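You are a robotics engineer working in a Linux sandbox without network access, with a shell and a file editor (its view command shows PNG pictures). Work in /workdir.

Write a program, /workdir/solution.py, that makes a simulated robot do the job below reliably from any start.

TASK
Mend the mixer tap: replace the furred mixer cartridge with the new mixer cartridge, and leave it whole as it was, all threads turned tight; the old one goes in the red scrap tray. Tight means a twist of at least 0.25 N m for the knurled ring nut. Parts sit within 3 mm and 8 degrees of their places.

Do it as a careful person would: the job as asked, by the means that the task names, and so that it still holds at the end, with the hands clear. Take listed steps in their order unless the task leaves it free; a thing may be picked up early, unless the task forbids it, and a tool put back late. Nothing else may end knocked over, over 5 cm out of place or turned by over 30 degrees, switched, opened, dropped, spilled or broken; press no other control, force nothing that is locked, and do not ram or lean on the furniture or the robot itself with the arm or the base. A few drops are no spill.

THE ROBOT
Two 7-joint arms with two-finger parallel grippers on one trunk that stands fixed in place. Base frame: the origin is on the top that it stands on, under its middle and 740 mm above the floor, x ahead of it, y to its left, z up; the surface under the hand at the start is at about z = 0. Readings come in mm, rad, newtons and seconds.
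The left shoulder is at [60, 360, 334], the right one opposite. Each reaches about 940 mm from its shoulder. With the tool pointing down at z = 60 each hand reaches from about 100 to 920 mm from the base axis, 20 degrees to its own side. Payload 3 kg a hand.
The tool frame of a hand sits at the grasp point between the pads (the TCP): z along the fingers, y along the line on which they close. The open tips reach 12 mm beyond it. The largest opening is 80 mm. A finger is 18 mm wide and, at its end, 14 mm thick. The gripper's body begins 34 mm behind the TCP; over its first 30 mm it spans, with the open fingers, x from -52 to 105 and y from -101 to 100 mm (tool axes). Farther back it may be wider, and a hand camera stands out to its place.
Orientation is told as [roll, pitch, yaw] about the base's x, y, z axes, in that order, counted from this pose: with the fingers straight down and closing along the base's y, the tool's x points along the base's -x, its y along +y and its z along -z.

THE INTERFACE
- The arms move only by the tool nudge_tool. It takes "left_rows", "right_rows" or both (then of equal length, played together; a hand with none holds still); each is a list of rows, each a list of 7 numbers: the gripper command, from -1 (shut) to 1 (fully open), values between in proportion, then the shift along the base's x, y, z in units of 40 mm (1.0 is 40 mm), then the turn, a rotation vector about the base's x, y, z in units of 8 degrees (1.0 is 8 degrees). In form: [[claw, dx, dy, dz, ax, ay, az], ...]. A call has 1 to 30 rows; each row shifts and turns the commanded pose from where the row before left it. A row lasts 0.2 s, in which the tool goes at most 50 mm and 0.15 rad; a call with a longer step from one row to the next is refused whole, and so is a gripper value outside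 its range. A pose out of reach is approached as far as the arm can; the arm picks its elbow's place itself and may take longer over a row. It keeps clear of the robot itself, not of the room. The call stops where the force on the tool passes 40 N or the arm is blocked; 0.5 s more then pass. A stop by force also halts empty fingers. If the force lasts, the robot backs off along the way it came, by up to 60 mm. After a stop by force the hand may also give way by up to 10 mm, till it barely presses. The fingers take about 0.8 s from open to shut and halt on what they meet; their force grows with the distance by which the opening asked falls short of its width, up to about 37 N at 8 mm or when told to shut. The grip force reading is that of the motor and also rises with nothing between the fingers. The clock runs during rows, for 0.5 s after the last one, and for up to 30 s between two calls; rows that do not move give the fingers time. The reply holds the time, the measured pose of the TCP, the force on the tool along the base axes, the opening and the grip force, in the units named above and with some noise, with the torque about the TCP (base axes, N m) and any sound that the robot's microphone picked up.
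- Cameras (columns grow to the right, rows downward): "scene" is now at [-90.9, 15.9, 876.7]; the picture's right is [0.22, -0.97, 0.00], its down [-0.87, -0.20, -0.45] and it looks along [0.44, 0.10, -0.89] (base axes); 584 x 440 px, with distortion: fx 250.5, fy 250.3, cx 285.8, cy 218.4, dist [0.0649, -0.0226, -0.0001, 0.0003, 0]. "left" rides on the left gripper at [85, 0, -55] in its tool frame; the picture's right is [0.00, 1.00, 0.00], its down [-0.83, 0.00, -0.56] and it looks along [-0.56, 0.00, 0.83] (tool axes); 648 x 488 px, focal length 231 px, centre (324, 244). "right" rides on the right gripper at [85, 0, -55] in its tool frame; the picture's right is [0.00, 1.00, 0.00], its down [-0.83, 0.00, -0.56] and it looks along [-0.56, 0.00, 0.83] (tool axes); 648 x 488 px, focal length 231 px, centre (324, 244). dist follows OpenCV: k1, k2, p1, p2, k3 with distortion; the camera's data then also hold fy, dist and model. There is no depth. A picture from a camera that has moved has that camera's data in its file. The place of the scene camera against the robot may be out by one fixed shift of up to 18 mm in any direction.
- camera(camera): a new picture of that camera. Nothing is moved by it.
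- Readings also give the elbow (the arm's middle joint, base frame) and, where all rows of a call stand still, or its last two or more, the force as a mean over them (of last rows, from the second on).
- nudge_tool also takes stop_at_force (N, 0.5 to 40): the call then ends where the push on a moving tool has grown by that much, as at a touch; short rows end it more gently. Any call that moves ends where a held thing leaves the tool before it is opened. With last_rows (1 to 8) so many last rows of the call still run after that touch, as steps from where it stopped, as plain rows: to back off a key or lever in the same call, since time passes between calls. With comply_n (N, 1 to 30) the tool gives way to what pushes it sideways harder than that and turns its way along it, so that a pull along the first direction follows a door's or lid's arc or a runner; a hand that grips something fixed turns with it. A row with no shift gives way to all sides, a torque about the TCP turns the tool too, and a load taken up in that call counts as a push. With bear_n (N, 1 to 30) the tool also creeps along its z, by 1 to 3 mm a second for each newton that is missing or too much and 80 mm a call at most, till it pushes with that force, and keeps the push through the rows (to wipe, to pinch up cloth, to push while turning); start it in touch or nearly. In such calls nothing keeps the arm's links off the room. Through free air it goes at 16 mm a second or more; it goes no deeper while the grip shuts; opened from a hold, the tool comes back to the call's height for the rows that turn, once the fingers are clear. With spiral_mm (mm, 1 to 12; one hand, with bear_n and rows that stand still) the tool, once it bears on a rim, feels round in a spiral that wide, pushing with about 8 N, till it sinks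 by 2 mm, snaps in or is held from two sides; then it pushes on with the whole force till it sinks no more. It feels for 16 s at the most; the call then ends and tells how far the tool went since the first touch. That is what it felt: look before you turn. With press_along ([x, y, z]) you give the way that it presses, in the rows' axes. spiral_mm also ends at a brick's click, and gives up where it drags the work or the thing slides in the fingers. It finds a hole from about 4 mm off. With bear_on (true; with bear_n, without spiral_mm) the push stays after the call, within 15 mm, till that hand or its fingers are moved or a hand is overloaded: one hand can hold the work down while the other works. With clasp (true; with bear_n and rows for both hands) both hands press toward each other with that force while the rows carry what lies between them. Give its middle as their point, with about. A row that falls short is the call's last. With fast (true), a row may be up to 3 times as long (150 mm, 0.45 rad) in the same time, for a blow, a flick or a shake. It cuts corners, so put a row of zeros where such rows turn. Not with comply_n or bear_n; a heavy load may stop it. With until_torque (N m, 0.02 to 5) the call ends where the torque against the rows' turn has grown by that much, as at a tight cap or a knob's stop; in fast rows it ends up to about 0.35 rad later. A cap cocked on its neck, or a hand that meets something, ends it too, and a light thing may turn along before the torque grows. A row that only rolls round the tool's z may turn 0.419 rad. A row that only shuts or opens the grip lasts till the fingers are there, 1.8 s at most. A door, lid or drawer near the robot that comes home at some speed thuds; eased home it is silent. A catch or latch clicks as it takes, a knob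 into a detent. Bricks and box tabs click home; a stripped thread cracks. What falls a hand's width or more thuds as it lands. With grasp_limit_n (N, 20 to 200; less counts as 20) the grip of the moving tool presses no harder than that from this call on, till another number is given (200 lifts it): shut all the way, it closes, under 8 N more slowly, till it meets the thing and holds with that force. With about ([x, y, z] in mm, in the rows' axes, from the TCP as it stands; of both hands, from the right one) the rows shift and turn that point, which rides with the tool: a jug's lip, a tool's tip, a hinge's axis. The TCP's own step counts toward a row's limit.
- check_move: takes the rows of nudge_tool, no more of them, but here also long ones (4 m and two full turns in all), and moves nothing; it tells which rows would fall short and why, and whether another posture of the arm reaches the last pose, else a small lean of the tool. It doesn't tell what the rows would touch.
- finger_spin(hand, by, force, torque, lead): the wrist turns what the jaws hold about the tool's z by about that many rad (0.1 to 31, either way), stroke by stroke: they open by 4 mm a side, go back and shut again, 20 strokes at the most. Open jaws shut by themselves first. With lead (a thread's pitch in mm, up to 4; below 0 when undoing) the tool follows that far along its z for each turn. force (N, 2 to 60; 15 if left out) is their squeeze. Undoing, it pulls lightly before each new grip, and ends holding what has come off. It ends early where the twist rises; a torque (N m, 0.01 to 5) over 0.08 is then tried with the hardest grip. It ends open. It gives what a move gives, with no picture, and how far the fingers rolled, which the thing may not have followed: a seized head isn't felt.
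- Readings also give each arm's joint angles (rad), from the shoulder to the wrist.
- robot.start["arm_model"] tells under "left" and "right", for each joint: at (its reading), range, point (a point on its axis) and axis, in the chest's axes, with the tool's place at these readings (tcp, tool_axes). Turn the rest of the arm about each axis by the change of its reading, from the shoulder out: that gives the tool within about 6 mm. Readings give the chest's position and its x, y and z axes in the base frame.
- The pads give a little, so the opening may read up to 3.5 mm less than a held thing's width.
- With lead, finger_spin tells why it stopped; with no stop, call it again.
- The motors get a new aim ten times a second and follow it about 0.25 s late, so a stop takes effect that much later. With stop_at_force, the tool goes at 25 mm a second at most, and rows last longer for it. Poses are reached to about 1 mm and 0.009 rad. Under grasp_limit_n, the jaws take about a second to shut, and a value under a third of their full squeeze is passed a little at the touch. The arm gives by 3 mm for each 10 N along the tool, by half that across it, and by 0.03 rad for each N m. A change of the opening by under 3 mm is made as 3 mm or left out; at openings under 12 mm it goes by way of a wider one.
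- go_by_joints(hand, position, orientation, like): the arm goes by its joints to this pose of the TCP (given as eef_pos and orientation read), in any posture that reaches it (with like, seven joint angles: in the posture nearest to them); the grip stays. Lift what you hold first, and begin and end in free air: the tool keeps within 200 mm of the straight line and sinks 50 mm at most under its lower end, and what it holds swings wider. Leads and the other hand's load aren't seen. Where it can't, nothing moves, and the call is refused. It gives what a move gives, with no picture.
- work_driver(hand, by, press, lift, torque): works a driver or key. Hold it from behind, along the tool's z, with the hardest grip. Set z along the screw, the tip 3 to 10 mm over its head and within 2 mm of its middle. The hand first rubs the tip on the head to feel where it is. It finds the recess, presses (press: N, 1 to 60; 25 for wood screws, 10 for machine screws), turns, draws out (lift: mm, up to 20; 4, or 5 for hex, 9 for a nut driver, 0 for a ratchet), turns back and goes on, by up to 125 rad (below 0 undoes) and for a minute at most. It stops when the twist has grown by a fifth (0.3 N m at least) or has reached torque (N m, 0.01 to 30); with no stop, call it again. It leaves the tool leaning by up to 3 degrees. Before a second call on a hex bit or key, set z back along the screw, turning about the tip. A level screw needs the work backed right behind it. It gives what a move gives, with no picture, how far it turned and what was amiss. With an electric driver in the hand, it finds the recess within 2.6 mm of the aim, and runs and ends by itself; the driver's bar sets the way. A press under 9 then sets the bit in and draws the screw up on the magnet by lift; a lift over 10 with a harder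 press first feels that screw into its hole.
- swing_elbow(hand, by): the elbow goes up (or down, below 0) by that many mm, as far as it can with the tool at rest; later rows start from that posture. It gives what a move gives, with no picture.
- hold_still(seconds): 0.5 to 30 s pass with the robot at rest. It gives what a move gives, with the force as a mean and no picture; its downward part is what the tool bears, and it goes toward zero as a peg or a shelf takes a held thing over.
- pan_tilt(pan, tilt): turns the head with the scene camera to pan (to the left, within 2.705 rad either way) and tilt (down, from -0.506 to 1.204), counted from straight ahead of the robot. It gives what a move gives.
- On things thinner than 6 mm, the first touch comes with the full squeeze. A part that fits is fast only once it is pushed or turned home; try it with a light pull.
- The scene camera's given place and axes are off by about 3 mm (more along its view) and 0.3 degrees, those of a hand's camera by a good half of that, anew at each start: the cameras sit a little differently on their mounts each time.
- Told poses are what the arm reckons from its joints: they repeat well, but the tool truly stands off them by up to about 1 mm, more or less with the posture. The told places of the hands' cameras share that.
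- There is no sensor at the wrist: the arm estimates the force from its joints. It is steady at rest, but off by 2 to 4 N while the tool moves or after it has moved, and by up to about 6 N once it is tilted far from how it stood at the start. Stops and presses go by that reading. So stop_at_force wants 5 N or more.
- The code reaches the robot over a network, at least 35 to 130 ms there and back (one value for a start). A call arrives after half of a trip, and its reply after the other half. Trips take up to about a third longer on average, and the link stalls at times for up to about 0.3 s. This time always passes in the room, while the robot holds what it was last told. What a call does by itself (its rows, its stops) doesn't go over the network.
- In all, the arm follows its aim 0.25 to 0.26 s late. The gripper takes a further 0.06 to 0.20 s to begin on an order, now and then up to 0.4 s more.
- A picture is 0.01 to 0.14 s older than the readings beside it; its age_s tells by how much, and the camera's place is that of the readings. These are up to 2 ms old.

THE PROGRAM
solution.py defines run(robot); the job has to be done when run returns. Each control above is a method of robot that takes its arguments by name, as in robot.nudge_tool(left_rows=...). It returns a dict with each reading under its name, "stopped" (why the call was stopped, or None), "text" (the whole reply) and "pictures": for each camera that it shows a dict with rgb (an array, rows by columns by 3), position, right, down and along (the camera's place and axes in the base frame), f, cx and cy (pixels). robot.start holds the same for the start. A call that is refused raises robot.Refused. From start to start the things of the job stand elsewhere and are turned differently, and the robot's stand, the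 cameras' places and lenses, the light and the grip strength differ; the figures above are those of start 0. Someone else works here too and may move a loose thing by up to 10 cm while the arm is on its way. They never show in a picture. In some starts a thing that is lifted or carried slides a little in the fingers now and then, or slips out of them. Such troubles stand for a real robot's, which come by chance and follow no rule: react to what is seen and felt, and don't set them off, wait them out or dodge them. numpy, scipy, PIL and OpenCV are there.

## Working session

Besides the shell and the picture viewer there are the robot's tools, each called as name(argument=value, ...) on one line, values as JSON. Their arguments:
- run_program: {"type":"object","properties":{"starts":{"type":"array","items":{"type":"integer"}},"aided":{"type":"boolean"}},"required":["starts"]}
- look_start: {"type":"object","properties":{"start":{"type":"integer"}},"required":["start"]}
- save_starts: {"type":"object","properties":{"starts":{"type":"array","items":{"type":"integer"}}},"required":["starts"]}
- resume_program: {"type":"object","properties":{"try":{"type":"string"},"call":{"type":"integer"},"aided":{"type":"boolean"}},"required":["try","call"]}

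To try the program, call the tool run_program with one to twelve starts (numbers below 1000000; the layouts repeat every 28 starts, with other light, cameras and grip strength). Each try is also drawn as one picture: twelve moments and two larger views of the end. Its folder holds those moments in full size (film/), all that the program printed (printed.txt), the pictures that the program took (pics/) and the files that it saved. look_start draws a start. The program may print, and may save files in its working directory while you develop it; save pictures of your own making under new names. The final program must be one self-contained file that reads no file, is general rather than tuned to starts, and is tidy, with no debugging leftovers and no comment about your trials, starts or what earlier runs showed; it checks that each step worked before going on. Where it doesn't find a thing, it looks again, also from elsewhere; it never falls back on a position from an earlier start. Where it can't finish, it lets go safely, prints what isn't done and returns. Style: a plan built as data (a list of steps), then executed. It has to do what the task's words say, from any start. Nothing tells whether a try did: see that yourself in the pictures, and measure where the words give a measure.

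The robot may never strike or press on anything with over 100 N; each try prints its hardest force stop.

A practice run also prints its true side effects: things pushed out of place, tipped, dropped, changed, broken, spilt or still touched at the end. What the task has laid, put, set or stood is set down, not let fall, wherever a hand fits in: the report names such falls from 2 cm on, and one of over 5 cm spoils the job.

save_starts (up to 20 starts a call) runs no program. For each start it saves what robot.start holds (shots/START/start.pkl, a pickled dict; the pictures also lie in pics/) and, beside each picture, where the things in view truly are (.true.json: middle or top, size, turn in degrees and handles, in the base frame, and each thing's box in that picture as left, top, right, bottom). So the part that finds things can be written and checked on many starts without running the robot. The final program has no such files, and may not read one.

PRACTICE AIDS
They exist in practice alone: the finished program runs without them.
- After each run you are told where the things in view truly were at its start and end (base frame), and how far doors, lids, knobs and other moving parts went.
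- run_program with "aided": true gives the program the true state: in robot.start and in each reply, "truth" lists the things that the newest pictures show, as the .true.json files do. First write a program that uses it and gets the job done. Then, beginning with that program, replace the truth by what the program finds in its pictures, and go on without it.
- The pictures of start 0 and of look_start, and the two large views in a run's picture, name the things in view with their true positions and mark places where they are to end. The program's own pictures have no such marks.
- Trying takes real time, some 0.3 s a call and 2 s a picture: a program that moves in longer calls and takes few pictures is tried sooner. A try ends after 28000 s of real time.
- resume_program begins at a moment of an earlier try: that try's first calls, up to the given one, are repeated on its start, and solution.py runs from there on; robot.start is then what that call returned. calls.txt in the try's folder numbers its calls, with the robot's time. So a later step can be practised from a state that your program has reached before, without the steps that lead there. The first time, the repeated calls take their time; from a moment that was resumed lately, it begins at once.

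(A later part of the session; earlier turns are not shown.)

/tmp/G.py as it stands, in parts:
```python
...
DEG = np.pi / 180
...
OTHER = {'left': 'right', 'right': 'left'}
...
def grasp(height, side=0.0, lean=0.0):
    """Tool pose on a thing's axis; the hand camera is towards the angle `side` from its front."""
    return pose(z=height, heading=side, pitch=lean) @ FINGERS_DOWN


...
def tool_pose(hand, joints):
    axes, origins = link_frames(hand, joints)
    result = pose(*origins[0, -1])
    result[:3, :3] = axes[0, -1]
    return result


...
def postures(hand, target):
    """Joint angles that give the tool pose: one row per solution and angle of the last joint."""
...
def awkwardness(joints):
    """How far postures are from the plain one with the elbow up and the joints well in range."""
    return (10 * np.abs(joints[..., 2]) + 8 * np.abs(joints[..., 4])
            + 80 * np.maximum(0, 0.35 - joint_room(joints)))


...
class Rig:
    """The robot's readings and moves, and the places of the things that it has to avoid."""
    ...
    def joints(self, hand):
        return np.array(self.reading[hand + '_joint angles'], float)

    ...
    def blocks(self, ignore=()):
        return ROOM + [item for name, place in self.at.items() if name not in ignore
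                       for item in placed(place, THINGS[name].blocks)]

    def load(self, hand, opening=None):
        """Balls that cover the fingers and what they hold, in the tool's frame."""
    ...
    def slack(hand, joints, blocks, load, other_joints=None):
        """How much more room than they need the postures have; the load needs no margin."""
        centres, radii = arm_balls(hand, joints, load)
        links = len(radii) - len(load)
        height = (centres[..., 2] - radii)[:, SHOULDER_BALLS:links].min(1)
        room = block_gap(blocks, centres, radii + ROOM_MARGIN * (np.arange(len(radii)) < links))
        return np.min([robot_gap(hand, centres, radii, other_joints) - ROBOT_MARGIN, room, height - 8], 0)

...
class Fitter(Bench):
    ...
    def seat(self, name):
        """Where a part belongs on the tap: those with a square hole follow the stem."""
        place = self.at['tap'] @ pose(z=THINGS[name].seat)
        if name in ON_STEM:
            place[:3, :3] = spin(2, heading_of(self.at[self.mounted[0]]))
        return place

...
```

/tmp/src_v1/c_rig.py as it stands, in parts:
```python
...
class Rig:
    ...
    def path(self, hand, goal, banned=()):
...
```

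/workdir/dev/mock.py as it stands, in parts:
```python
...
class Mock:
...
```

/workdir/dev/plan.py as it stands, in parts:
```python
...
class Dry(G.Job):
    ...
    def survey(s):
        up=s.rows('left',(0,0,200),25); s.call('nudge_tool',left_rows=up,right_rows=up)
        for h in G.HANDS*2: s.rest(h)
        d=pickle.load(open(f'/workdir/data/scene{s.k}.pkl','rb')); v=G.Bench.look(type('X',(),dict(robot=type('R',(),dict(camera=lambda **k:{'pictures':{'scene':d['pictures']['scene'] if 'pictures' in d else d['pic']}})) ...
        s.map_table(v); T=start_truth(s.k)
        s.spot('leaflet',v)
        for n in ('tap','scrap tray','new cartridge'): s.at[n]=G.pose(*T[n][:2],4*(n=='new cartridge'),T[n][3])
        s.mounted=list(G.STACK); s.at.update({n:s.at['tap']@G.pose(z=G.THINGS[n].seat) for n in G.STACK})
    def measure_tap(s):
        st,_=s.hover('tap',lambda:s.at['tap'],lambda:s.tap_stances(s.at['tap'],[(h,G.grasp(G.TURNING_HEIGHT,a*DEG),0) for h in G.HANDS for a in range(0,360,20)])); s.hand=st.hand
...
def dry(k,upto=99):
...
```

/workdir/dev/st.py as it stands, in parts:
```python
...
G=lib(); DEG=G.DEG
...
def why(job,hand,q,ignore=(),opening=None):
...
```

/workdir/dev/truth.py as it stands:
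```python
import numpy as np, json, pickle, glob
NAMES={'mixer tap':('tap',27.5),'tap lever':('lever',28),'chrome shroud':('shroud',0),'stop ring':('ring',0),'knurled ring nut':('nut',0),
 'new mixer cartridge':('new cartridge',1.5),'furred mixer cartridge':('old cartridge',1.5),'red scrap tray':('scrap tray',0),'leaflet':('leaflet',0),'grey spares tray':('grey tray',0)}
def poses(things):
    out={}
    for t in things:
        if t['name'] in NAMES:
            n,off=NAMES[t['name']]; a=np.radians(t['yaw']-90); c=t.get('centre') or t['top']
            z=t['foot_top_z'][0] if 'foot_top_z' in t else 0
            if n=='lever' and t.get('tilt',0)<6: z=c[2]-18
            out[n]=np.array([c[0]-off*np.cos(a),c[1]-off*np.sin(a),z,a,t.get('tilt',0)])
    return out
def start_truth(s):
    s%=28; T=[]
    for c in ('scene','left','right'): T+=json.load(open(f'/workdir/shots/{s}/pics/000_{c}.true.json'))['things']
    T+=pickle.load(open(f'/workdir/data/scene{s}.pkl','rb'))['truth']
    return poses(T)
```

```bash
cd /workdir && cat src/f_rescue.py src/g_job.py dev/plan.py dev/z_debug.py dev/mock.py dev/st.py dev/ed.py dev/x.sh build.sh
```

```text
# --------------------------------------------------------------------------------- mishaps

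class Rescuer(Fitter):
    """Finding what has been moved or has fallen, and standing it up again."""

    def get_clear(self):
        """Open empty fingers, and draw low hands straight up."""
        for hand in HANDS:
            if not self.opening[hand] and not (self.held and hand == self.holder):
                self.grip(hand, self.width(hand) + 24)
            tool = self.tool(hand)
            over_tap = 'tap' in self.at and apart(tool, self.at['tap']) < 130
            self.rise(hand, HOVER if over_tap else RISE + 20)

    def lower_and_open(self):
        """Put the held part down on whatever is below it."""
        self.feel(self.holder, 0)
        self.let_go(self.tool(self.holder) @ self.in_hand)

    def in_tray(self, name):
        middle = carry(np.linalg.inv(self.at['scrap tray']) @ self.at[name], np.array([0, 0, 30]))
        return np.abs(middle[:2]).max() < 55 and middle[2] < 45

    def recover(self, name):
        self.look(self.holder or 'right')
        self.overview()
        raise SystemExit


# ----------------------------------------------------------------------------------- steps

TRAY_SPOTS = [(pose(x, y, 4, heading), -abs(x)) for heading in np.arange(8) * np.pi / 4
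              for x, y in ((0, 0), (22, 22), (22, -22), (-22, 22), (-22, -22))]
PITCH, THREAD_LENGTH = 1.5, 4.8
TURNING_HEIGHT = 122.0  # the fingers have the nut and the palm is clear of the stem
TIGHT = 0.42  # N m
ATTEMPTS = 8


class Job(Rescuer):
    """The steps of the plan. Each starts from what is already done, so it can be tried again."""

    def survey(self):
        if not self.at:
            up = self.rows('left', (0, 0, 200), 25)
            self.call('nudge_tool', left_rows=up, right_rows=up)
        view = self.overview()
        self.map_table(view)
        missing = [name for name in ('tap', 'scrap tray', 'new cartridge', 'leaflet')
                   if not self.spot(name, view)]
        self.scene = view, {name: place for name, place in self.at.items()}
        for view in self.lookouts() if missing else ():
            missing = [name for name in missing if not self.spot(name, view)]
            if not missing:
                break
        for name in set(missing) - {'leaflet'}:
            raise Failure(f'the {name} is not to be seen')
        self.mounted = list(STACK)
        self.at.update({name: self.at['tap'] @ pose(z=THINGS[name].seat) for name in STACK})

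    def measure_tap(self):
        """Choose the hand for the tap, and gauge its camera on the tap's plate."""
        lever = THINGS['lever']
        stance, _ = self.hover('tap', lambda: self.at['tap'], lambda: self.tap_stances(
            self.at['tap'], [(hand, grasp(TURNING_HEIGHT, side * DEG), 0)
                             for hand in HANDS for side in range(0, 360, 20)]))
        hand = stance.hand
        views = self.look_round(hand)
        # The plate is square; only the lever tells where the tap stands on it.
        places = [self.at['tap'] @ pose(10, heading=k * np.pi / 2) @ pose(-10) for k in range(4)]
        fits = [fit_edges(views, lever.edges, raised(place, lever.seat), (2, 2, 2, 0.04, 0.04, 0.1))[2]
                for place in places]
        self.put_at('tap', places[np.argmax(fits)])
        self.move(hand, raised(self.tool(hand), 70))
        views += self.look_round(hand)
        place, correction, quality = fit_edges(
            views, THINGS['tap'].edges, self.at['tap'], (5, 5, 0, 0, 0, 0.1), (7, 4, 2, 1.5), 'green',
            MOUNT_PLAY)
        if quality < LEAST_FIT or max(fits) < LEAST_FIT:
            raise Failure('the tap could not be measured')
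        self.put_at('tap', place)
        self.hand, self.mounts[hand] = hand, self.mounts[hand] @ correction
        self.gauge_head()

    def lay_aside(self, name):
        if name in self.mounted:
            self.unscrew() if name == 'nut' else self.pick_up(name, grasps(name, LEANS[:1]))
        if self.held:
            self.park()

    def scrap(self, name):
        tray = 'scrap tray'
        if self.held or not self.in_tray(name):
            self.fetch(name, self.at[tray], TRAY_SPOTS)
            stance, _ = self.hover(tray, lambda: self.at[tray], lambda: self.part_stances(
                name, self.at[tray], self.carried_to(TRAY_SPOTS)))
            self.set_down(self.at[tray] @ stance.hold @ self.in_hand)
            self.sight(name, [self.look(stance.hand)], 20)
        if not self.in_tray(name):
            raise Failure(f'the {name} is not in the tray')

    def install(self, name):
        home = THINGS[name].seat + THREAD_LENGTH * (name == 'nut')
        if name == 'new cartridge' and not self.held:
            self.find_lug()
        self.fetch(name, self.seat(name), symmetries(name))
        self.put_on(name, home)
        self.let_go(raised(self.seat(name), home - THINGS[name].seat))
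        self.check_on_tap(name, home)

    def strokes(self, direction):
        """Get the open fingers round the nut, at the start of a stroke; tell how long strokes may be."""
        hand, nut, ignore = self.hand, THINGS['nut'], ('tap', *self.mounted)
        options = [(hand, grasp(TURNING_HEIGHT, side * DEG), 0) for side in range(0, 360, 15)]

        def stances():
            found = self.tap_stances(self.at['tap'], options)
            for stance in found:
                ends, passed = self.sweep(hand, stance.line[0], 64 * DEG, ignore)
                stance.merit += (ends[1] - ends[0]) / DEG
                stance.line = np.vstack([passed, stance.line])
            return sorted(found, key=lambda stance: -stance.merit)

        stance, _ = self.hover('tap', lambda: self.at['tap'], stances)
        self.opening[hand] = nut.width + 18
        self.line_up(hand, 'tap', lambda: self.at['tap'] @ stance.hold, 22)
        if self.feel(hand, TURNING_HEIGHT, 9) > 2.5:
            raise Failure('the fingers do not get down beside the nut')
        ends = self.sweep(hand, self.joints(hand), 64 * DEG, ignore, self.joints(OTHER[hand]))[0]
        if ends[1] - ends[0] < 30 * DEG:
            raise Failure('there is no room to turn the nut')
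        for _ in range(4):
            self.move(hand, self.at['tap'] @ pose(heading=ends[direction < 0]) @ stance.hold, 0.5)
            self.shut_on(hand, 'nut')
            yield ends[1] - ends[0]
            self.grip(hand, nut.width + 18)
        self.move(hand, self.at['tap'] @ stance.hold)
        self.rise(hand, HOVER)

    def turn_nut(self, angle, **options):
        return self.step(self.hand, (0, 0, PITCH * angle / (2 * np.pi), 0, 0, angle), **options)

    def unscrew(self):
        hand, total = self.hand, 0.0
        while total < 12 * np.pi:
            for stroke in self.strokes(1):
                if self.turn_nut(stroke):
                    raise Failure('the nut does not turn')
                total += stroke
                height = min(self.at['nut'][2, 3] + PITCH * stroke / (2 * np.pi),
                             THINGS['nut'].seat + THREAD_LENGTH)
                self.at['nut'] = self.at['tap'] @ pose(z=height)
                if height > THINGS['nut'].seat + THREAD_LENGTH - 1:
                    in_hand = np.linalg.inv(self.tool(hand)) @ self.at['nut']
                    if self.feel(hand, self.tool(hand)[2, 3] + 10, 8) < 3:
                        self.hold(hand, 'nut', self.tool(hand) @ in_hand)
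                        self.step(hand, (0, 0, 35), 4)
                        return self.rise(hand, HOVER)
        raise Failure('the nut does not come off')

    def tighten(self):
        if 'nut' not in self.mounted:
            self.install('nut')
        hand, total = self.hand, 0.0
        while total < 10 * np.pi:
            for stroke in self.strokes(-1):
                self.call('hold_still', seconds=0.5)
                slack, start = self.twist(hand), self.tool(hand)
                if self.turn_nut(16 * DEG - stroke, until_torque=0.3):
                    for _ in range(13):
                        if self.twist(hand) - slack > TIGHT:
                            break
                        self.turn_nut(-1.2 * DEG)
                    loaded = self.twist(hand)
                    self.grip(hand, THINGS['nut'].width + 18)
                    if loaded - self.twist(hand) > TIGHT - 0.08:
                        self.at['nut'] = self.seat('nut')
                        self.put_at('new cartridge', self.seat('new cartridge') @ pose(heading=-4 * DEG))
                        return self.check_on_tap('nut', THINGS['nut'].seat)
                total -= difference(start, self.tool(hand))[5]
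        raise Failure('the nut does not get tight')

    def withdraw(self):
        for hand in HANDS:
            self.rest(hand)

    def attempt(self, words, action, *arguments):
        """Do a step, putting right what goes wrong and trying again; tell whether it is done."""
        for count in range(ATTEMPTS):
            try:
                if count:
                    self.get_clear()
                    if self.held and (self.astray or count % 2 == 0):
                        self.lug_seen &= self.held != 'new cartridge'
                        self.park()
                    for name in list(self.astray):
                        self.recover(name)
                action(self, *arguments)
                return True
            except (Failure, self.robot.Refused) as trouble:
                print(f'Trying to {words}: {trouble}.')
                self.missed += [self.aim] * (self.aim is not None and not self.astray)
        return False

    def give_up(self):
        """Put down what is held, and take the hands away."""
        for action in (self.get_clear, self.park, self.lower_and_open, self.get_clear, self.withdraw):
            try:
                if self.held or action in (self.get_clear, self.withdraw):
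                    action()
            except (Failure, self.robot.Refused) as trouble:
                print(f'While letting go: {trouble}.')


PLAN = [
    ('find the things on the table', Job.survey),
    ('measure the tap', Job.measure_tap),
    ('take the lever off', Job.lay_aside, 'lever'),
    ('take the stop ring off', Job.lay_aside, 'ring'),
    ('take the shroud off', Job.lay_aside, 'shroud'),
    ('unscrew the ring nut', Job.lay_aside, 'nut'),
    ('put the furred cartridge in the scrap tray', Job.scrap, 'old cartridge'),
    ('find the lug of the new cartridge', Job.find_lug),
    ('put the new cartridge in', Job.install, 'new cartridge'),
    ('put the ring nut on', Job.install, 'nut'),
    ('tighten the ring nut', Job.tighten),
    ('put the shroud on', Job.install, 'shroud'),
    ('put the stop ring on', Job.install, 'ring'),
    ('put the lever on', Job.install, 'lever'),
    ('take the hands away', Job.withdraw),
]


def run(robot):
    job, steps = Job(robot), list(PLAN)
    try:
        while steps and job.attempt(*steps[0]):
            del steps[0]
    finally:
        if steps:
            job.give_up()
            print('Not done:', '; '.join(step[0] for step in steps))
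    if not steps:
        print('The tap is mended.')
"""Dry run of the planning on the true layouts. usage: plan.py [starts]"""
import sys; sys.path.insert(0,'/workdir/dev')
from st import *
from truth import start_truth
from multiprocessing import Pool
class Blind:
    def has(s,c,p): return np.zeros(len(p))
    def in_sight(s,p,b): return np.ones(len(p),bool)
class Dry(G.Job):
    def look(s,c): return Blind()
    def sight(s,*a): return 0
    def sight_held(s,*a): pass
    def sight_stem(s,*a): pass
    def check_on_tap(s,*a): s.rise(s.hand,G.HOVER)
    def call(s,control,**k): s.reading=getattr(s.robot,control)(**k)
    def shut_on(s,hand,name): s.opening[hand]=G.THINGS[name].width; s.step(hand,np.zeros(3))
    def set_down(s,place):
        t=place@np.linalg.inv(s.in_hand); s.move(s.holder,t); s.let_go(place); s.rise(s.holder,t[2,3]+G.RISE)
        s.note.append(f'@{place[0,3]:.0f},{place[1,3]:.0f}')
    def press(s,*a): pass
    def approach(s,st,place):
        n=len(s.robot.log); r=super().approach(st,place)
        s.note.append(f'{r.hand[0]}{r.merit:.0f}'+(f'L{G.tilt_of(r.hold)/DEG:.0f}' if G.tilt_of(r.hold)>.1 else '')+('!' if r is not st[0] else '')+('j' if s.held and any(l[0]==r.hand for l in s.robot.log[n:]) else '')); return r
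    def survey(s):
        up=s.rows('left',(0,0,200),25); s.call('nudge_tool',left_rows=up,right_rows=up)
        for h in G.HANDS*2: s.rest(h)
        d=pickle.load(open(f'/workdir/data/scene{s.k}.pkl','rb')); v=G.Bench.look(type('X',(),dict(robot=type('R',(),dict(camera=lambda **k:{'pictures':{'scene':d['pictures']['scene'] if 'pictures' in d else d['pic']}})),joints=s.joints,mounts=s.mounts)),'scene')
        s.map_table(v); T=start_truth(s.k)
        s.spot('leaflet',v)
        for n in ('tap','scrap tray','new cartridge'): s.at[n]=G.pose(*T[n][:2],4*(n=='new cartridge'),T[n][3])
        s.mounted=list(G.STACK); s.at.update({n:s.at['tap']@G.pose(z=G.THINGS[n].seat) for n in G.STACK})
    def measure_tap(s):
        st,_=s.hover('tap',lambda:s.at['tap'],lambda:s.tap_stances(s.at['tap'],[(h,G.grasp(G.TURNING_HEIGHT,a*DEG),0) for h in G.HANDS for a in range(0,360,20)])); s.hand=st.hand
    def unscrew(s):
        for stroke in s.strokes(1): s.hold(s.hand,'nut',G.raised(s.at['nut'],4.8)); return s.rise(s.hand,G.HOVER)
    def tighten(s):
        for stroke in s.strokes(-1): s.note.append(f'{stroke/DEG:.0f}deg'); s.grip(s.hand,66); return s.rise(s.hand,G.HOVER)
    def find_lug(s):
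        if s.lug_seen: return
        seen=np.zeros(4,bool); sides=[G.pose(heading=k*np.pi/2) for k in range(4)]; P=s.at['new cartridge']
        def faces(side,eye,least):
            ray=G.carry(np.linalg.inv(side),eye)-G.LUG_ROOT.mean(0); return ray[0]>least*np.linalg.norm(ray)
        for _ in range(5):
            s.view_from(P,lambda eye:30*sum(faces(sd,eye,.28) for sd,k in zip(sides,seen) if not k))
            h=s.note[-1][0]; eye=G.carry(s.tool('left' if h=='l' else 'right'),G.CAMERA)
            seen|=[faces(P@sd,eye,.2) for sd in sides]
            if seen[0] or seen.sum()==3: s.lug_seen=True; return
        raise G.Failure('lug')
def dry(k,upto=99):
    m=Mock(G,k); m.check_move=lambda **k:{'text':''}; job=Dry(m); job.k=k; job.note=[]; t0=time.process_time(); slow=[]
    for w,a,*r in G.PLAN[:upto]:
        t=time.process_time()
        try: getattr(job,a.__name__)(*r)
        except G.Failure as e: job.note.append(f'FAIL {w}: {e}'); break
        if time.process_time()-t>15: job.note.append(f'[{time.process_time()-t:.0f}s]')
        job.note.append('|')
    return job,time.process_time()-t0
def one(k):
    job,t=dry(k); return f'{k}: {t:.0f}s '+' '.join(job.note).replace(' |','|')
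if __name__=='__main__':
    for l in Pool(2).imap(one,[int(a) for a in sys.argv[1:]] or range(28)): print(l,flush=True)


# ======================================================================== development logging
import time as _time, pickle as _pickle, traceback as _tb, sys as _sys
np.set_printoptions(precision=2, suppress=True, linewidth=220)
_log = open('log.txt', 'w')
_S = {'truth': {}, 'n': 0, 'job': None}
_NAMES = {'mixer tap': ('tap', 27.5), 'tap lever': ('lever', 28), 'chrome shroud': ('shroud', 0), 'stop ring': ('ring', 0), 'knurled ring nut': ('nut', 0),
          'new mixer cartridge': ('new cartridge', 1.5), 'furred mixer cartridge': ('old cartridge', 1.5), 'red scrap tray': ('scrap tray', 0), 'leaflet': ('leaflet', 0), 'grey spares tray': ('grey tray', 0)}
def _L(*a): print(*a, file=_log, flush=True)
def _P(p): return f'[{p[0,3]:.1f} {p[1,3]:.1f} {p[2,3]:.1f} h{heading_of(p)/DEG:.1f} t{tilt_of(p)/DEG:.1f}]'
def _vs(name, p):
    t = _S['truth'].get(name)
    if t is None: return ''
    per = THINGS[name].period
    return f'ERR {name}: {p[0,3]-t[0]:.1f} {p[1,3]-t[1]:.1f} {p[2,3]-t[2]:.1f} {wrap(heading_of(p)-t[3], per)/DEG if per else 0:.1f} tilt {t[4]}'
class _Robot:
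    def __init__(s, r): s.r = r; s.start = r.start; s.Refused = r.Refused
    def __getattr__(s, name):
        def f(**k):
            _S['n'] += 1
            try: r = getattr(s.r, name)(**k)
            except s.r.Refused as e:
                _L(f'#{_S["n"]} {name} REFUSED {e}'); raise
            if name == 'camera':
                _S['truth'] = {}
                for t in r.get('truth', []):
                    if t['name'] in _NAMES:
                        n, off = _NAMES[t['name']]; a = (t['yaw'] - 90) * DEG; c = t.get('centre') or t['top']
                        z = t['foot_top_z'][0] if 'foot_top_z' in t else 0
                        if n == 'lever' and t.get('tilt', 0) < 6: z = c[2] - 18 + 0.5 * t.get('tilt', 0)
                        _S['truth'][n] = (c[0] - off * np.cos(a), c[1] - off * np.sin(a), z, a, t.get('tilt', 0))
                _L(f'#{_S["n"]} PIC {k["camera"]}', ' '.join(f'{n[:5]}({t[0]:.0f},{t[1]:.0f},{t[2]:.0f},h{t[3]/DEG:.0f},t{t[4]})' for n, t in _S['truth'].items()))
                j = _S['job']
                _S.setdefault('pics', []).append(dict(n=_S['n'], cam=k['camera'], truth=r.get('truth'), at=dict(j.at), held=j.held, in_hand=None if j.in_hand is None else j.in_hand.copy(), mounted=list(j.mounted),
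                    mount=j.mounts[k['camera']], q={h: j.joints(h) for h in HANDS}, tool=j.tool(k['camera']) if k['camera'] != 'scene' else None))
                _pickle.dump(_S['pics'], open('pics.pkl', 'wb'))
                return r
            if name == 'check_move':
                if 'short' in r['text']: _L(f'#{_S["n"]} check', r['text'][:150])
                return r
            h = k.get('hand') or ('left' if 'left_rows' in k else 'right' if 'right_rows' in k else _S['job'].hand or 'right')
            what = ''
            if h + '_rows' in k:
                R = np.array(k[h + '_rows']); what = f'g{(R[-1,0]+1)*40:.0f} d{R[:,1:4].sum(0)*40} r{R[:,4:].sum(0)*8} n{len(R)} ' + ' '.join(f'{a}={b}' for a, b in k.items() if 'rows' not in a)
            heard = [l for l in r['text'].split('\n') if l.startswith('heard')]
            _L(f'#{_S["n"]} {name[:5]} {h[0]} {what} -> t{r["t"]} p{np.array(r[h+"_eef_pos"])} o{np.array(r[h+"_orientation"])/DEG} F{np.array(r[h+"_contact_force"])} M{r[h+"_moment"][2]} w{r[h+"_grip_width"]}',
               f'q{np.array(r[h+"_joint angles"])}' if name == 'go_by_joints' else '', *heard, ('STOP ' + r['stopped'][:260]) if r['stopped'] else '')
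            return r
        return f
def _wrap(cls, name, after=None, before=True):
    old = getattr(cls, name)
    def new(self, *a, **k):
        if before: _L(f'>> {name}', *[x for x in a if isinstance(x, str)])
        t = _time.process_time(); r = old(self, *a, **k)
        if after: _L('   ', name, after(self, r, *a), f'{_time.process_time()-t:.1f}s')
        return r
    setattr(cls, name, new)
_fit, _search = fit_edges, search
def fit_edges(views, edges, place, *a, **k):
    r = _fit(views, edges, place, *a, **k); _L(f'      fit {_P(place)} -> {_P(r[0])} q{r[2]:.2f}', difference(np.eye(4), r[1]) * (1, 1, 1, 57, 57, 57) if not np.allclose(r[1], np.eye(4)) else ''); return r
def search(*a, **k):
    r = _search(*a, **k); _L(f'      search {_P(r[0])} s{r[1]:.2f}'); return r
_wrap(Bench, 'sight', lambda s, r, n, *a: f'{_P(s.at[n])} moved {r:.1f} {_vs(n, s.at[n])}', False)
_wrap(Bench, 'sight_held', lambda s, r, *a: f'in hand {s.in_hand[:3,3]} {_vs(s.held, s.tool(s.holder) @ s.in_hand)}', False)
_wrap(Bench, 'sight_stem', lambda s, r, *a: 'STEM ' + _vs(s.mounted[0], s.at[s.mounted[0]]), False)
_wrap(Rig, 'approach', lambda s, r, *a: f'{r.hand} side {heading_of(r.hold @ FINGERS_DOWN)/DEG:.0f} lean {tilt_of(r.hold)/DEG:.0f} merit {r.merit:.0f} at {_P(a[1])}', False)
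_wrap(Rig, 'slide', lambda s, r, *a: r, False)
_wrap(Fitter, 'free_spots', lambda s, r, *a: len(r), False)
for _n in ('set_down', 'park', 'put_on', 'pick_up', 'check_on_tap'): _wrap(Fitter, _n)
def _step(words, action):
    def f(job, *a):
        _S['job'] = job; _L('=====', words)
        try: return action(job, *a)
        except Exception as e:
            _L('FAILED', repr(e), [f'{x.name}:{x.lineno}' for x in _tb.extract_tb(e.__traceback__) if x.name not in ('f', 'new')])
            _S['fails'] = _S.get('fails', 0) + 1
            _pickle.dump({k: ({a: b for a, b in v.items() if a not in ('pictures', 'arm_model')} if k == 'reading' else v) for k, v in job.__dict__.items() if k not in ('robot', 'scene')}, open(f'state{_S["fails"]}.pkl', 'wb')); raise
    return f
PLAN[:] = [(w, _step(w, a), *r) for w, a, *r in PLAN]
_run = run
def run(robot): _run(_Robot(robot))
import pickle, numpy as np
class Mock:
    class Refused(Exception): pass
    def __init__(s,G,start):
        s.G=G; s.start=pickle.load(open(f'/workdir/shots/{start}/start.pkl','rb'))
        s.q={h:np.array(s.start[h+'_joint angles']) for h in G.HANDS}; s.w={h:80. for h in G.HANDS}; s.n=0; s.log=[]
    def read(s):
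        G=s.G; r={'t':s.n,'stopped':None,'text':''}; s.n+=1
        for h in G.HANDS:
            T=G.tool_pose(h,s.q[h])
            r[h+'_eef_pos']=T[:3,3]; r[h+'_orientation']=G.Rotation.from_matrix(T[:3,:3]@G.ZERO_ORIENTATION).as_euler('xyz')
            r[h+'_joint angles']=s.q[h].copy(); r[h+'_grip_width']=s.w[h]; r[h+'_contact_force']=np.zeros(3); r[h+'_moment']=np.zeros(3)
        return r
    def nudge_tool(s,**k):
        for h in s.G.HANDS:
            R=k.get(h+'_rows')
            if R is None: continue
            R=np.array(R); d=R[:,1:].sum(0)*([40]*3+[8*np.pi/180]*3)
            s.q[h]=s.G.follow(h,s.q[h],d)[-1]; s.w[h]=(R[-1,0]+1)*40
        return s.read()
    def go_by_joints(s,hand,position,orientation,like):
        s.log.append((hand,s.q[hand].copy(),np.array(like))); s.q[hand]=np.array(like); return s.read()
    def pan_tilt(s,**k): return s.read()
    def camera(s,**k): return {}
import sys; sys.path.insert(0,'/workdir/dev')
from util import *
from mock import Mock
import time
G=lib(); DEG=G.DEG
np.set_printoptions(precision=2,suppress=True,linewidth=200)
def restore(f):
    S=pickle.load(open(f,'rb')); m=Mock(G,0); m.check_move=lambda **k:{'text':''}
    for h in G.HANDS: m.q[h]=np.array(S['reading'][h+'_joint angles']); m.w[h]=S['reading'][h+'_grip_width']
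    job=G.Job(m); job.__dict__.update(S); job.held_width=0 if job.held else None
    return job
def why(job,hand,q,ignore=(),opening=None):
    load=job.load(hand,opening); C,R=G.arm_balls(hand,q,load); out=[]
    o=G.OTHER[hand]
    for n,B in [('trunk',G.TRUNK),('foot',[G.ARM_FOOT[o]]),('post',[G.ARM_POST[o]])]+[(n,G.placed(p,G.THINGS[n].blocks)) for n,p in job.at.items() if n not in ignore]:
        g=[G.block_gap(B,C[:,k:k+1],R[k:k+1]).min() for k in range(len(R))]; out.append((min(g),n,np.argmin(g)))
    g=[G.block_gap([G.ARM_FOOT[hand]],C[:,k:k+1],R[k:k+1]).min() for k in range(G.INNER_BALLS,len(R))]; out.append((min(g),'ownfoot',np.argmin(g)+G.INNER_BALLS))
    out.append((G.ball_gap(C[:,G.INNER_BALLS:],R[G.INNER_BALLS:],C[:,:G.SHOULDER_BALLS],R[:G.SHOULDER_BALLS]).min(),'ownshoulder',0))
    out.append((G.ball_gap(C,R,*G.arm_balls(o,job.joints(o))).min()-G.ARM_BERTH,'arm',0))
    return ' '.join(f'{n}{g:.0f}/{k}' for g,n,k in sorted(out)[:4])
import glob
def sub(f,a,b):
    f=glob.glob(f'/workdir/src/{f}*.py')[0] if '/' not in f else f
    s=open(f).read(); assert s.count(a)==1,(f,a,s.count(a)); open(f,'w').write(s.replace(a,b))
def between(f,a,b,new):
    f=glob.glob(f'/workdir/src/{f}*.py')[0] if '/' not in f else f
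    s=open(f).read(); assert s.count(a)==1,(f,a,s.count(a)); i=s.index(a); j=s.index(b,i+1) if b else len(s); open(f,'w').write(s[:i]+new+s[j:])
#!/bin/sh
# usage: x.sh script.py : library + logging + a dev run()
cd /workdir; cat src/*.py dev/z_debug.py $1 > solution.py; python3 -m py_compile solution.py
#!/bin/sh
cd /workdir; cat src/*.py > solution.py; [ "$1" = final ] || cat dev/z_debug.py >> solution.py
python3 -m py_compile solution.py && wc -l solution.py
```

```bash
cd /workdir && export OMP_NUM_THREADS=1 OPENBLAS_NUM_THREADS=1 && timeout 570 python3 dev/plan.py 4 11 18 0 1 2 3 5 6 7 8 9 10 12
```

```text
4: 299s | l8| l11 l33j @400,30| l7 l9j @320,-50| l8 l24j @400,150| l135 l-3j @-200,-250 [33s]| l3 l-3 @232,88 [28s]| r56L25! r30L25! [180s]| FAIL put the new cartridge in: no arm can get there
11: 263s | l29| l35 l27 @340,-30| l34 l33j @420,110| l34 l32 @440,10| l162 l28 @420,210| l24L15 l15L15 @233,126 [95s]| r62! r37L25! [99s]| l13 l31j [35s]| l43 l33| l162 128deg| l49 l32| l50 l33| l45 l32||
18: 54s | l9| l13 l30j @260,-130| l10 FAIL take the stop ring off: no arm can get there
0: 74s | r28| r34 r0j @280,290| r34 r24j @400,-130| r33 r10j @300,210| r160 r-11 @280,70| r43 r17 @223,-54| r73L25 l11L25| l-51L45 l30L45j @320,-190 r18L15 r28L15j [23s]| r10 r17| r161 128deg| r27 r31| r40 r31| r32 r31||
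1: 83s | r16| r29 r16 @260,130| r23 r17j @380,-130| r21 r32j @460,-170| r155 r-18j @240,270| r31 r17 @226,-54| r73L25 r22| l-59L45 l31L45j @300,-190 r8L15 r16L15j [26s]| r-14 r10j| r155 128deg| r42 r19j| r27 r21| r25 r28||
2: 80s | r28| r29 r12j @280,270| r34 r2 @180,30| r31 r10 @300,170| r160 r-17j @140,-90| r44 r32 @300,-32| r73L25 l15L25| r-51L30 r-6L30j| l-6 l32j @460,-130 r43 r26 [32s]| r162 120deg| r35 r30| r20 r31| r30 r26||
3: 36s | r19| r13 r30 @280,190| r26 r5 @340,90| r23 r29j @380,-130| r136 r-3 @260,110| r35 r19 @219,-38| r90 r49| r-37L30 FAIL put the new cartridge in: no arm can get there
```

```bash
cd /workdir && cat dev/truth.py dev/util.py dev/pv.py dev/tl.sh; python3 - <<'E'
import sys; sys.path.insert(0,'dev')
from truth import start_truth
import numpy as np
for k in range(28):
    T=start_truth(k); print(k,' '.join(f"{n[:5]}({t[0]:.0f},{t[1]:.0f},h{(np.degrees(t[3])+180)%360-180:.0f})" for n,t in T.items() if n in('tap','new cartridge','scrap tray','leaflet')))
E
ls; ls data | head -80
```

```text
import numpy as np, json, pickle, glob
NAMES={'mixer tap':('tap',27.5),'tap lever':('lever',28),'chrome shroud':('shroud',0),'stop ring':('ring',0),'knurled ring nut':('nut',0),
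 'new mixer cartridge':('new cartridge',1.5),'furred mixer cartridge':('old cartridge',1.5),'red scrap tray':('scrap tray',0),'leaflet':('leaflet',0),'grey spares tray':('grey tray',0)}
def poses(things):
    out={}
    for t in things:
        if t['name'] in NAMES:
            n,off=NAMES[t['name']]; a=np.radians(t['yaw']-90); c=t.get('centre') or t['top']
            z=t['foot_top_z'][0] if 'foot_top_z' in t else 0
            if n=='lever' and t.get('tilt',0)<6: z=c[2]-18
            out[n]=np.array([c[0]-off*np.cos(a),c[1]-off*np.sin(a),z,a,t.get('tilt',0)])
    return out
def start_truth(s):
    s%=28; T=[]
    for c in ('scene','left','right'): T+=json.load(open(f'/workdir/shots/{s}/pics/000_{c}.true.json'))['things']
    T+=pickle.load(open(f'/workdir/data/scene{s}.pkl','rb'))['truth']
    return poses(T)
import sys,json,glob,pickle,os
import numpy as np, cv2
from PIL import Image
def load(f):
    f=f.replace('.png','').replace('.json','')
    d=json.load(open(f+'.json')); d={k:(np.array(v) if isinstance(v,list) else v) for k,v in d.items()}
    d['rgb']=np.array(Image.open(f+'.png').convert('RGB')); return d
def lib(*parts):
    import types
    m=types.ModuleType('G'); sys.modules['G']=m
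    src=''.join(open(f).read() for f in sorted(glob.glob('/workdir/src/*.py')) if not parts or os.path.basename(f)[0] in parts)
    open('/tmp/G.py','w').write(src); exec(compile(src,'/tmp/G.py','exec'),m.__dict__); return m
def save(ims,cols=3,out='/workdir/m0.png'):
    h=max(i.shape[0] for i in ims); w=max(i.shape[1] for i in ims); rows=(len(ims)+cols-1)//cols
    W=np.zeros((h*rows,w*cols,3),np.uint8)
    for k,i in enumerate(ims):
        if i.ndim==2: i=np.dstack([i]*3)
        W[(k//cols)*h:(k//cols)*h+i.shape[0],(k%cols)*w:(k%cols)*w+i.shape[1]]=i
    Image.fromarray(W).save(out)
def dots(im,px,col,s=1,o=(0,0),r=1):
    for p in np.reshape(px,(-1,2)):
        if np.isfinite(p).all() and abs(p).max()<5000: cv2.circle(im,tuple(int(round(x*16)) for x in ((p-o+.5)*s-.5)),int(r*16),col,-1,cv2.LINE_AA,4)
"""usage: pv.py run_dir name call_numbers... : crops round a thing with the believed outline."""
import sys; sys.path.insert(0,'/workdir/dev')
from util import *
def records(run):
    P=pickle.load(open(f'{run}/pics.pkl','rb'))
    fs=[f for f in sorted(glob.glob(f'{run}/pics/*.png'),key=lambda f:int(os.path.basename(f).split('_')[0])) if not os.path.basename(f).startswith('000')]
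    for p,f in zip(P,fs): p['file']=f
    return P
if __name__=='__main__':
    G=lib(); run=sys.argv[1]; name=sys.argv[2]; P=records(run); ims=[]
    half=int(os.environ.get('H',60)); S=int(os.environ.get('S',4)); out=int(os.environ.get('O',1))
    for a in sys.argv[3:]:
        p=P[int(a)] if int(a)<0 else [p for p in P if p['n']>=int(a)][0]
        d=load(p['file']); v=G.View(d,p['mount']); T=G.THINGS[name]
        pl=p['tool']@p['in_hand'] if p['held']==name else p['at'][name]
        c=np.clip(v.project(G.carry(pl,np.array([[0,0,getattr(T,'top',20)/2]])))[0].astype(int),half,v.size-half)
        o=c-half; im=cv2.resize(d['rgb'][o[1]:o[1]+2*half,o[0]:o[0]+2*half],None,fx=S,fy=S,interpolation=cv2.INTER_CUBIC)
        if out and T.edges is not None: dots(im,v.outline(T.edges,pl)[1],(255,0,0),S,o,1)
        im=np.ascontiguousarray(im[::-1,::-1]); cv2.putText(im,str(p['n']),(4,16),0,.6,(255,255,0),2); ims.append(im)
    save(ims,int(os.environ.get('C',4)))
#!/bin/sh
# usage: tl.sh run nlines [width]: lines before each failure
grep -v "PIC\|      fit\|      search" runs/$1/log.txt | sed 's/r\[[ 0.-]*\]//; s/stopped in row \([0-9]*\) ([a-z]* hand): the force on the tool changed.*/row\1/; s/nudge //; s/stop_at_force/saf/' | grep -B${2:-8} ${4:+-m$4} "^FAILED" | tr -s ' ' | cut -c1-${3:-170}
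0 tap(160,160,h-165) scrap(223,-54,h178) leafl(451,178,h-175) new c(211,414,h-179)
1 tap(118,165,h152) new c(220,407,h-170) scrap(226,-54,h-177) leafl(458,183,h-170)
2 tap(134,179,h-169) new c(218,409,h178) scrap(300,-32,h163) leafl(462,284,h174)
3 tap(110,193,h-171) new c(252,359,h173) scrap(219,-38,h168) leafl(483,152,h-167)
4 tap(118,-73,h-48) new c(-120,-173,h-42) scrap(232,88,h-70)
5 tap(133,174,h-170) new c(217,414,h179) scrap(213,-27,h179) leafl(460,148,h-167)
6 tap(146,190,h-180) new c(220,414,h-174) scrap(232,-12,h-177) leafl(470,129,h-164)
7 tap(147,181,h-178) new c(257,405,h-169) scrap(202,-49,h-151) leafl(477,200,h174)
8 tap(191,147,h-166) new c(249,404,h-157) scrap(197,-37,h-179) leafl(467,87,h-170)
9 tap(228,63,h161) new c(260,291,h-169) scrap(268,-136,h176) leafl(467,129,h177)
10 tap(226,185,h-160) new c(249,379,h-156) scrap(198,-59,h142) leafl(488,221,h-180)
11 tap(176,-92,h-64) new c(-112,-174,h-45) scrap(233,126,h-33)
12 tap(168,130,h-178) new c(268,320,h-165) scrap(279,-105,h177) leafl(477,88,h-175)
13 tap(231,94,h-170) new c(235,317,h160) scrap(248,-119,h170) leafl(470,184,h178)
14 tap(186,145,h163) new c(251,414,h167) scrap(280,-52,h-180) leafl(461,269,h-177)
15 tap(176,198,h-170) new c(246,413,h-179) scrap(219,10,h172) leafl(451,206,h-173)
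16 tap(121,206,h-154) new c(211,421,h-179) scrap(223,-31,h-172) leafl(460,209,h-179)
17 tap(391,-79,h-4) new c(405,-246,h14) scrap(429,203,h0)
18 tap(70,-127,h-38) new c(-118,-176,h-57) scrap(230,84,h-69)
19 tap(174,185,h-142) scrap(235,-45,h164) leafl(486,171,h171) new c(217,415,h152)
20 tap(227,132,h173) new c(269,362,h-149) scrap(234,-51,h-174) leafl(464,125,h-179)
21 tap(229,173,h155) new c(258,396,h172) scrap(237,-58,h-149) leafl(462,311,h174)
22 tap(506,53,h-18) new c(407,-174,h-9) scrap(440,272,h-14) leafl(193,10,h-8)
23 tap(213,145,h171) new c(265,410,h165) scrap(279,-65,h-166) leafl(477,254,h-174)
24 tap(214,125,h171) new c(249,400,h154) scrap(223,-44,h177) leafl(474,155,h-171)
25 tap(183,190,h-147) scrap(278,-49,h-164) leafl(461,306,h172) new c(259,414,h178)
26 tap(147,179,h176) new c(246,405,h179) scrap(206,-28,h-153) leafl(460,231,h-167)
27 tap(234,100,h162) new c(214,312,h172) scrap(231,-135,h155) leafl(445,109,h-178)
__pycache__
build.sh
data
dev
m0.png
m1.png
pics
runs
shots
solution.py
src
start0
summ.py
held.pkl
keepout.pkl
scene0.pkl
scene1.pkl
scene10.pkl
scene11.pkl
scene12.pkl
scene13.pkl
scene14.pkl
scene15.pkl
scene16.pkl
scene17.pkl
scene18.pkl
scene19.pkl
scene2.pkl
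scene20.pkl
scene21.pkl
scene22.pkl
scene23.pkl
scene24.pkl
scene25.pkl
scene26.pkl
scene27.pkl
scene3.pkl
scene4.pkl
scene5.pkl
scene6.pkl
scene7.pkl
scene8.pkl
scene9.pkl
```

```bash
cd /workdir && export OMP_NUM_THREADS=1 OPENBLAS_NUM_THREADS=1 && cat > dev/t40.py <<'E'
import sys; sys.path.insert(0,'/workdir/dev')
from plan import *
k=int(sys.argv[1])
m=Mock(G,k); m.check_move=lambda **k:{'text':''}; job=Dry(m); job.k=k; job.note=[]
job.survey(); job.measure_tap(); print('hand',job.hand)
for n in G.STACK: job.at.pop(n)
job.mounted=[]
def table(place,name,holds,ignore,hands,op):
    for hand in hands:
        for h,lean in holds:
            row=[]
            for side in range(0,360,30):
                T=place@G.grasp(h+abs(lean)/10,side*DEG,lean*DEG); q=G.postures(hand,T)
                if not len(q): row.append('    --    '); continue
                s=job.slack(hand,q,job.blocks(ignore),job.load(hand,op))
                mer=np.minimum(s,35)+2*np.minimum(s-12,0)-G.awkwardness(q)
                row.append(f'{s.max():4.0f}/{mer.max():<5.0f}')
            print(hand[0],h,f'{lean:3d}',''.join(row))
print('cartridge'); table(job.at['new cartridge'],'new cartridge',[(67,l) for l in (0,-15,15,-30,30)],('new cartridge',),G.HANDS,48)
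print('tap'); table(job.seat('new cartridge'),'new cartridge',[(67,l) for l in (0,-15,15,-30,30)],('tap',),G.HANDS,48)
E
python3 dev/t40.py 3; python3 dev/t40.py 0;  python3 dev/t40.py 4
```

```text
hand right
cartridge
l 67   0  -26/-143  -20/-126   -4/-79   -19/-122  -14/-106   11/-33    30/-12    26/-16    -4/-79   -19/-123  -14/-106  -11/-98  
l 67 -15     --       5/-55     4/-51   -17/-108  -19/-127     --        --        --     -18/-129  -21/-123   -9/-82    12/-31  
l 67  15     --        --     -18/-128  -21/-123   -9/-82    23/-24      --      41/-10     4/-50   -17/-108  -19/-127     --    
l 67 -30   29/-12    31/-10      --     -17/-118  -25/-142     --        --        --     -24/-150  -24/-130     --     -18/-122 
l 67  30     --        --     -24/-146  -24/-130     --     -18/-121    3/-58   -30/-156     --     -17/-118  -25/-142     --    
r 67   0  -26/-101  -20/-85    -4/-38   -19/-81   -14/-65    11/4      30/18     26/16     -4/-37   -19/-81   -14/-90   -11/-72  
r 67 -15    1/-23     5/-11     4/-18   -17/-86   -19/-93    -3/-57    13/-2      9/-1    -12/-63   -21/-86    -9/-73    12/9    
r 67  15  -44/-158  -37/-137  -12/-63   -21/-86    -9/-52    23/20     19/17     41/29      4/-18   -17/-87   -19/-111  -54/-212 
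r 67 -30   29/24       --        --        --        --     -61/-230  -45/-164  -23/-100  -24/-99   -24/-96    -5/-45    33/27   
r 67  30  -49/-178  -42/-156  -24/-99   -24/-96    -5/-43    27/21      3/-21      --        --        --        --    -100/-355 
tap
l 67   0    4/-78    10/-61    10/-44    10/-44    10/-44    10/-44     4/-60    10/-43    10/-43    -4/-95     6/-55    10/-60  
l 67 -15     --        --        --        --        --        --        --        --        --        --        --        --    
l 67  15     --        --        --        --        --        --        --        --        --        --        --        --    
l 67 -30     --        --        --        --        --        --        --        --        --      23/-22      --        --    
l 67  30     --        --        --      51/-8       --        --        --     -24/-153     --        --        --        --    
r 67   0   -2/-30     6/-7     37/31     50/31     34/31     20/20     -2/-30     6/-7     21/21     -7/-50     3/-36    20/13   
r 67 -15    4/-14    -4/-39    14/13     -1/-27     4/-13     4/-15    -4/-41    18/11     30/21     10/0      17/4      23/19   
r 67  15   -4/-41    18/10     43/25     50/27     36/31     23/19      4/-14    -4/-40     2/-19   -19/-83    -6/-61     4/-40  
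r 67 -30   11/5     -11/-61   -10/-55   -59/-203  -39/-143  -10/-58    -4/-45    29/20     43/23     32/24     36/25     24/17   
r 67  30   -4/-59    29/13     44/23     51/26     37/26     24/17     11/5     -11/-61   -21/-89   -59/-203  -39/-157  -10/-77  
hand right
cartridge
l 67   0  -51/-227  -47/-216  -29/-162  -50/-224  -44/-207  -19/-132  -10/-104   -6/-92   -29/-162  -50/-224  -44/-207  -31/-166 
l 67 -15  -26/-144  -21/-133  -17/-112  -49/-208  -49/-220     --        --        --        --        --     -39/-179  -15/-106 
l 67  15     --        --        --        --     -39/-179   -8/-83     8/-45     9/-41   -17/-112  -49/-208  -49/-220     --    
l 67 -30     --        --        --     -45/-205  -55/-230     --        --        --        --     -54/-231  -35/-172     --    
l 67  30     --        --        --     -54/-231  -35/-172     --        --        --        --        --     -55/-230     --    
r 67   0  -51/-182  -47/-172  -29/-131  -50/-180  -44/-165  -25/-127  -25/-127  -26/-127  -29/-129  -50/-179     --     -50/-198 
r 67 -15  -26/-118     --        --        --        --        --     -48/-190  -20/-101  -41/-148  -50/-178  -39/-179  -15/-77  
r 67  15  -73/-248  -71/-241  -41/-148  -50/-175  -39/-143   -8/-54     6/-44      --        --        --        --        --    
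r 67 -30     --        --        --        --        --        --     -58/-215  -70/-238  -52/-184  -54/-189  -35/-139    2/-23  
r 67  30  -83/-278  -76/-259  -52/-184  -54/-187  -35/-135    2/-23      --        --        --        --        --        --    
tap
l 67   0     --        --        --        --        --        --        --        --        --        --        --        --    
l 67 -15     --      46/-11    66/-4     52/-6     56/-7     45/-2       --        --        --        --        --        --    
l 67  15     --        --        --        --        --        --        --      46/-11    30/-9     11/-35    27/-15    45/-2   
l 67 -30     --      22/-32      --        --        --     -12/-115     --        --      67/1      84/15     76/14     62/-2   
l 67  30     --        --      42/1      84/16     76/15     62/-2       --      22/-32      --        --        --     -11/-113 
r 67   0   40/35     52/35     75/35     77/35     74/35     53/35     40/35     52/35     50/35     37/24     47/10     53/35   
r 67 -15   41/32     44/33     61/35     49/34     51/33     45/31     41/30     59/31     73/34     60/22     63/31     59/31   
r 67  15   41/31     57/31     60/34     92/32     77/31     59/31     41/32     44/34     30/29     11/1      27/2      27/2    
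r 67 -30   40/31     37/33     38/35    -10/-54    -2/-33    36/21     40/27     63/24     78/29     82/23     76/26     62/28   
r 67  30   32/1      38/20     42/29     84/26     76/26     62/29     40/31     37/33     13/12    -12/-66    -2/-52    22/-17  
hand left
cartridge
l 67   0   -1/-44    21/-8     -5/-55     5/-29    30/-0     43/5      41/5      21/-8     -5/-56     5/-56    15/-17   -12/-72  
l 67 -15   17/-1     22/1      -0/-33    -4/-47    19/-7     28/-1     32/2       5/-39    -8/-72    15/-11   -11/-84    13/-1   
l 67  15  -13/-78     5/-39    -8/-74    15/-14    15/-2     16/0      16/-1     23/2      -0/-54   -12/-87    12/-15   -28/-112 
l 67 -30   14/-7     10/-1      6/-12   -13/-68     1/-27    15/11     18/12    -11/-64    -9/-84    13/-5      5/-27    28/-8   
l 67  30  -17/-79   -11/-64    -9/-84    13/-5      5/-30    18/-14     4/-31    -4/-65   -11/-77   -13/-70     1/-27   -33/-127 
r 67   0   -1/-61    21/-13    -5/-77     5/-55    30/-5     43/0      41/0      21/-13    -5/-75     5/-43    18/-17   -12/-96  
r 67 -15   20/-19    36/-6     -0/-70    -4/-71    19/-21    28/-8     32/-16     5/-47    -8/-76   -15/-104   32/-11    13/-27  
r 67  15  -13/-107    5/-46    -8/-76   -15/-103   15/-28    34/-5     21/-17    31/-10    -0/-66    -4/-69    12/-28   -28/-150 
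r 67 -30   30/20     39/20      6/-41   -13/-111    1/-61   -15/-126     --     -11/-105   -9/-81    13/-29     5/-31    40/21   
r 67  30     --     -11/-105   -9/-81    13/-29     5/-34    18/4       4/-23    14/-1      6/-42   -13/-111    1/-58   -33/-177 
tap
l 67   0   55/18     41/18     28/13     22/8      28/13     41/18     35/18     26/12     28/7      22/-3     28/11     41/18   
l 67 -15   45/20     42/22     28/9      23/6      29/15     42/28     53/32     41/31     29/23     23/13     29/7      41/17   
l 67  15   56/33     41/31     29/24     23/15     29/8      29/13     22/14     12/4     -11/-91    23/0      29/15     42/28   
l 67 -30   22/-4     -3/-47    22/-6     24/1      30/19     42/34     56/33     42/30     29/20     24/5      26/9      26/6    
l 67  30   56/32     42/30     29/22     24/11     26/9       6/-22    -1/-55    -3/-53   -41/-172   24/1      30/19     42/35   
r 67   0   55/-10    41/-10    28/-17    22/-23    28/-17    41/-10    35/-11     2/-63     2/-63    22/-23    28/-17    41/-10  
r 67 -15   45/12     42/-4     28/-30    23/-22    29/-4     42/6      53/-3     13/-31    29/-4     23/4      29/13     41/17   
r 67  15   56/-3     41/-12    29/-4     23/4      29/13     29/11     22/-8     12/-32    28/-30    23/-22    29/-4     42/1    
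r 67 -30   22/10     -3/-57    24/-32    24/-19    30/-10    27/-16    56/-7     42/-4     29/12     24/17     26/25     26/15   
r 67  30   56/-7     42/-4     29/11     24/17     26/24      6/-9     -1/-50    -3/-70    24/-32    24/-19    30/-12    27/-17  
```

```bash
cd /workdir && export OMP_NUM_THREADS=1 OPENBLAS_NUM_THREADS=1 && cat > dev/t41.py <<'E'
import sys; sys.path.insert(0,'/workdir/dev')
from plan import *
k=int(sys.argv[1]); V=[False]
old=G.Rig.travel
def travel(s,hand,goal):
    t=time.process_time(); q=s.joints(hand); r=old(s,hand,goal); t=time.process_time()-t
    if not r or t>3: print('travel',hand,r,f'{t:.1f}s held',s.held,'\n  from',q,G.tool_pose(hand,q)[:3,3].round(),why(s,hand,q),'\n  to  ',goal,G.tool_pose(hand,goal)[:3,3].round(),why(s,hand,goal),'\n  other',s.joints(G.OTHER[hand]))
    return r
G.Rig.travel=travel
job,t=dry(k,int(sys.argv[2]) if len(sys.argv)>2 else 99); print(' '.join(job.note))
E
python3 dev/t41.py 3 & python3 dev/t41.py 18 > /tmp/o18; wait; cat /tmp/o18
```

```text
| r19 | r13 r30 @280,190 | r26 r5 @340,90 | r23 r29j @380,-130 | r136 r-3 @260,110 | r35 r19 @219,-38 | r90 r49 | r-37L30 FAIL put the new cartridge in: no arm can get there
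travel left False 23.2s held ring 
  from [-0.01  0.55  1.59  2.37 -0.71  0.92 -3.14] [  70. -127.  215.] old cartridge37/51 trunk51/25 arm59/0 shroud63/51 
  to   [ 2.54  0.89 -0.69  1.63  0.69  0.88  1.75] [-200. -270.   83.] trunk40/18 foot63/44 leaflet80/24 new cartridge81/37 
  other [-1.4  -0.2   0.    1.    0.    2.34 -0.8 ]
travel left False 23.7s held ring 
  from [-0.01  0.55  1.59  2.37 -0.71  0.92 -3.14] [  70. -127.  215.] old cartridge37/51 arm39/0 trunk51/25 shroud63/51 
  to   [ 2.54  0.89 -0.69  1.63  0.69  0.88  1.75] [-200. -270.   83.] trunk40/18 foot63/44 arm77/0 leaflet80/24 
  other [-1.92 -0.2   0.    1.    0.    2.34 -0.8 ]
| l9 | l13 l30j @260,-130 | l10 FAIL take the stop ring off: no arm can get there
```

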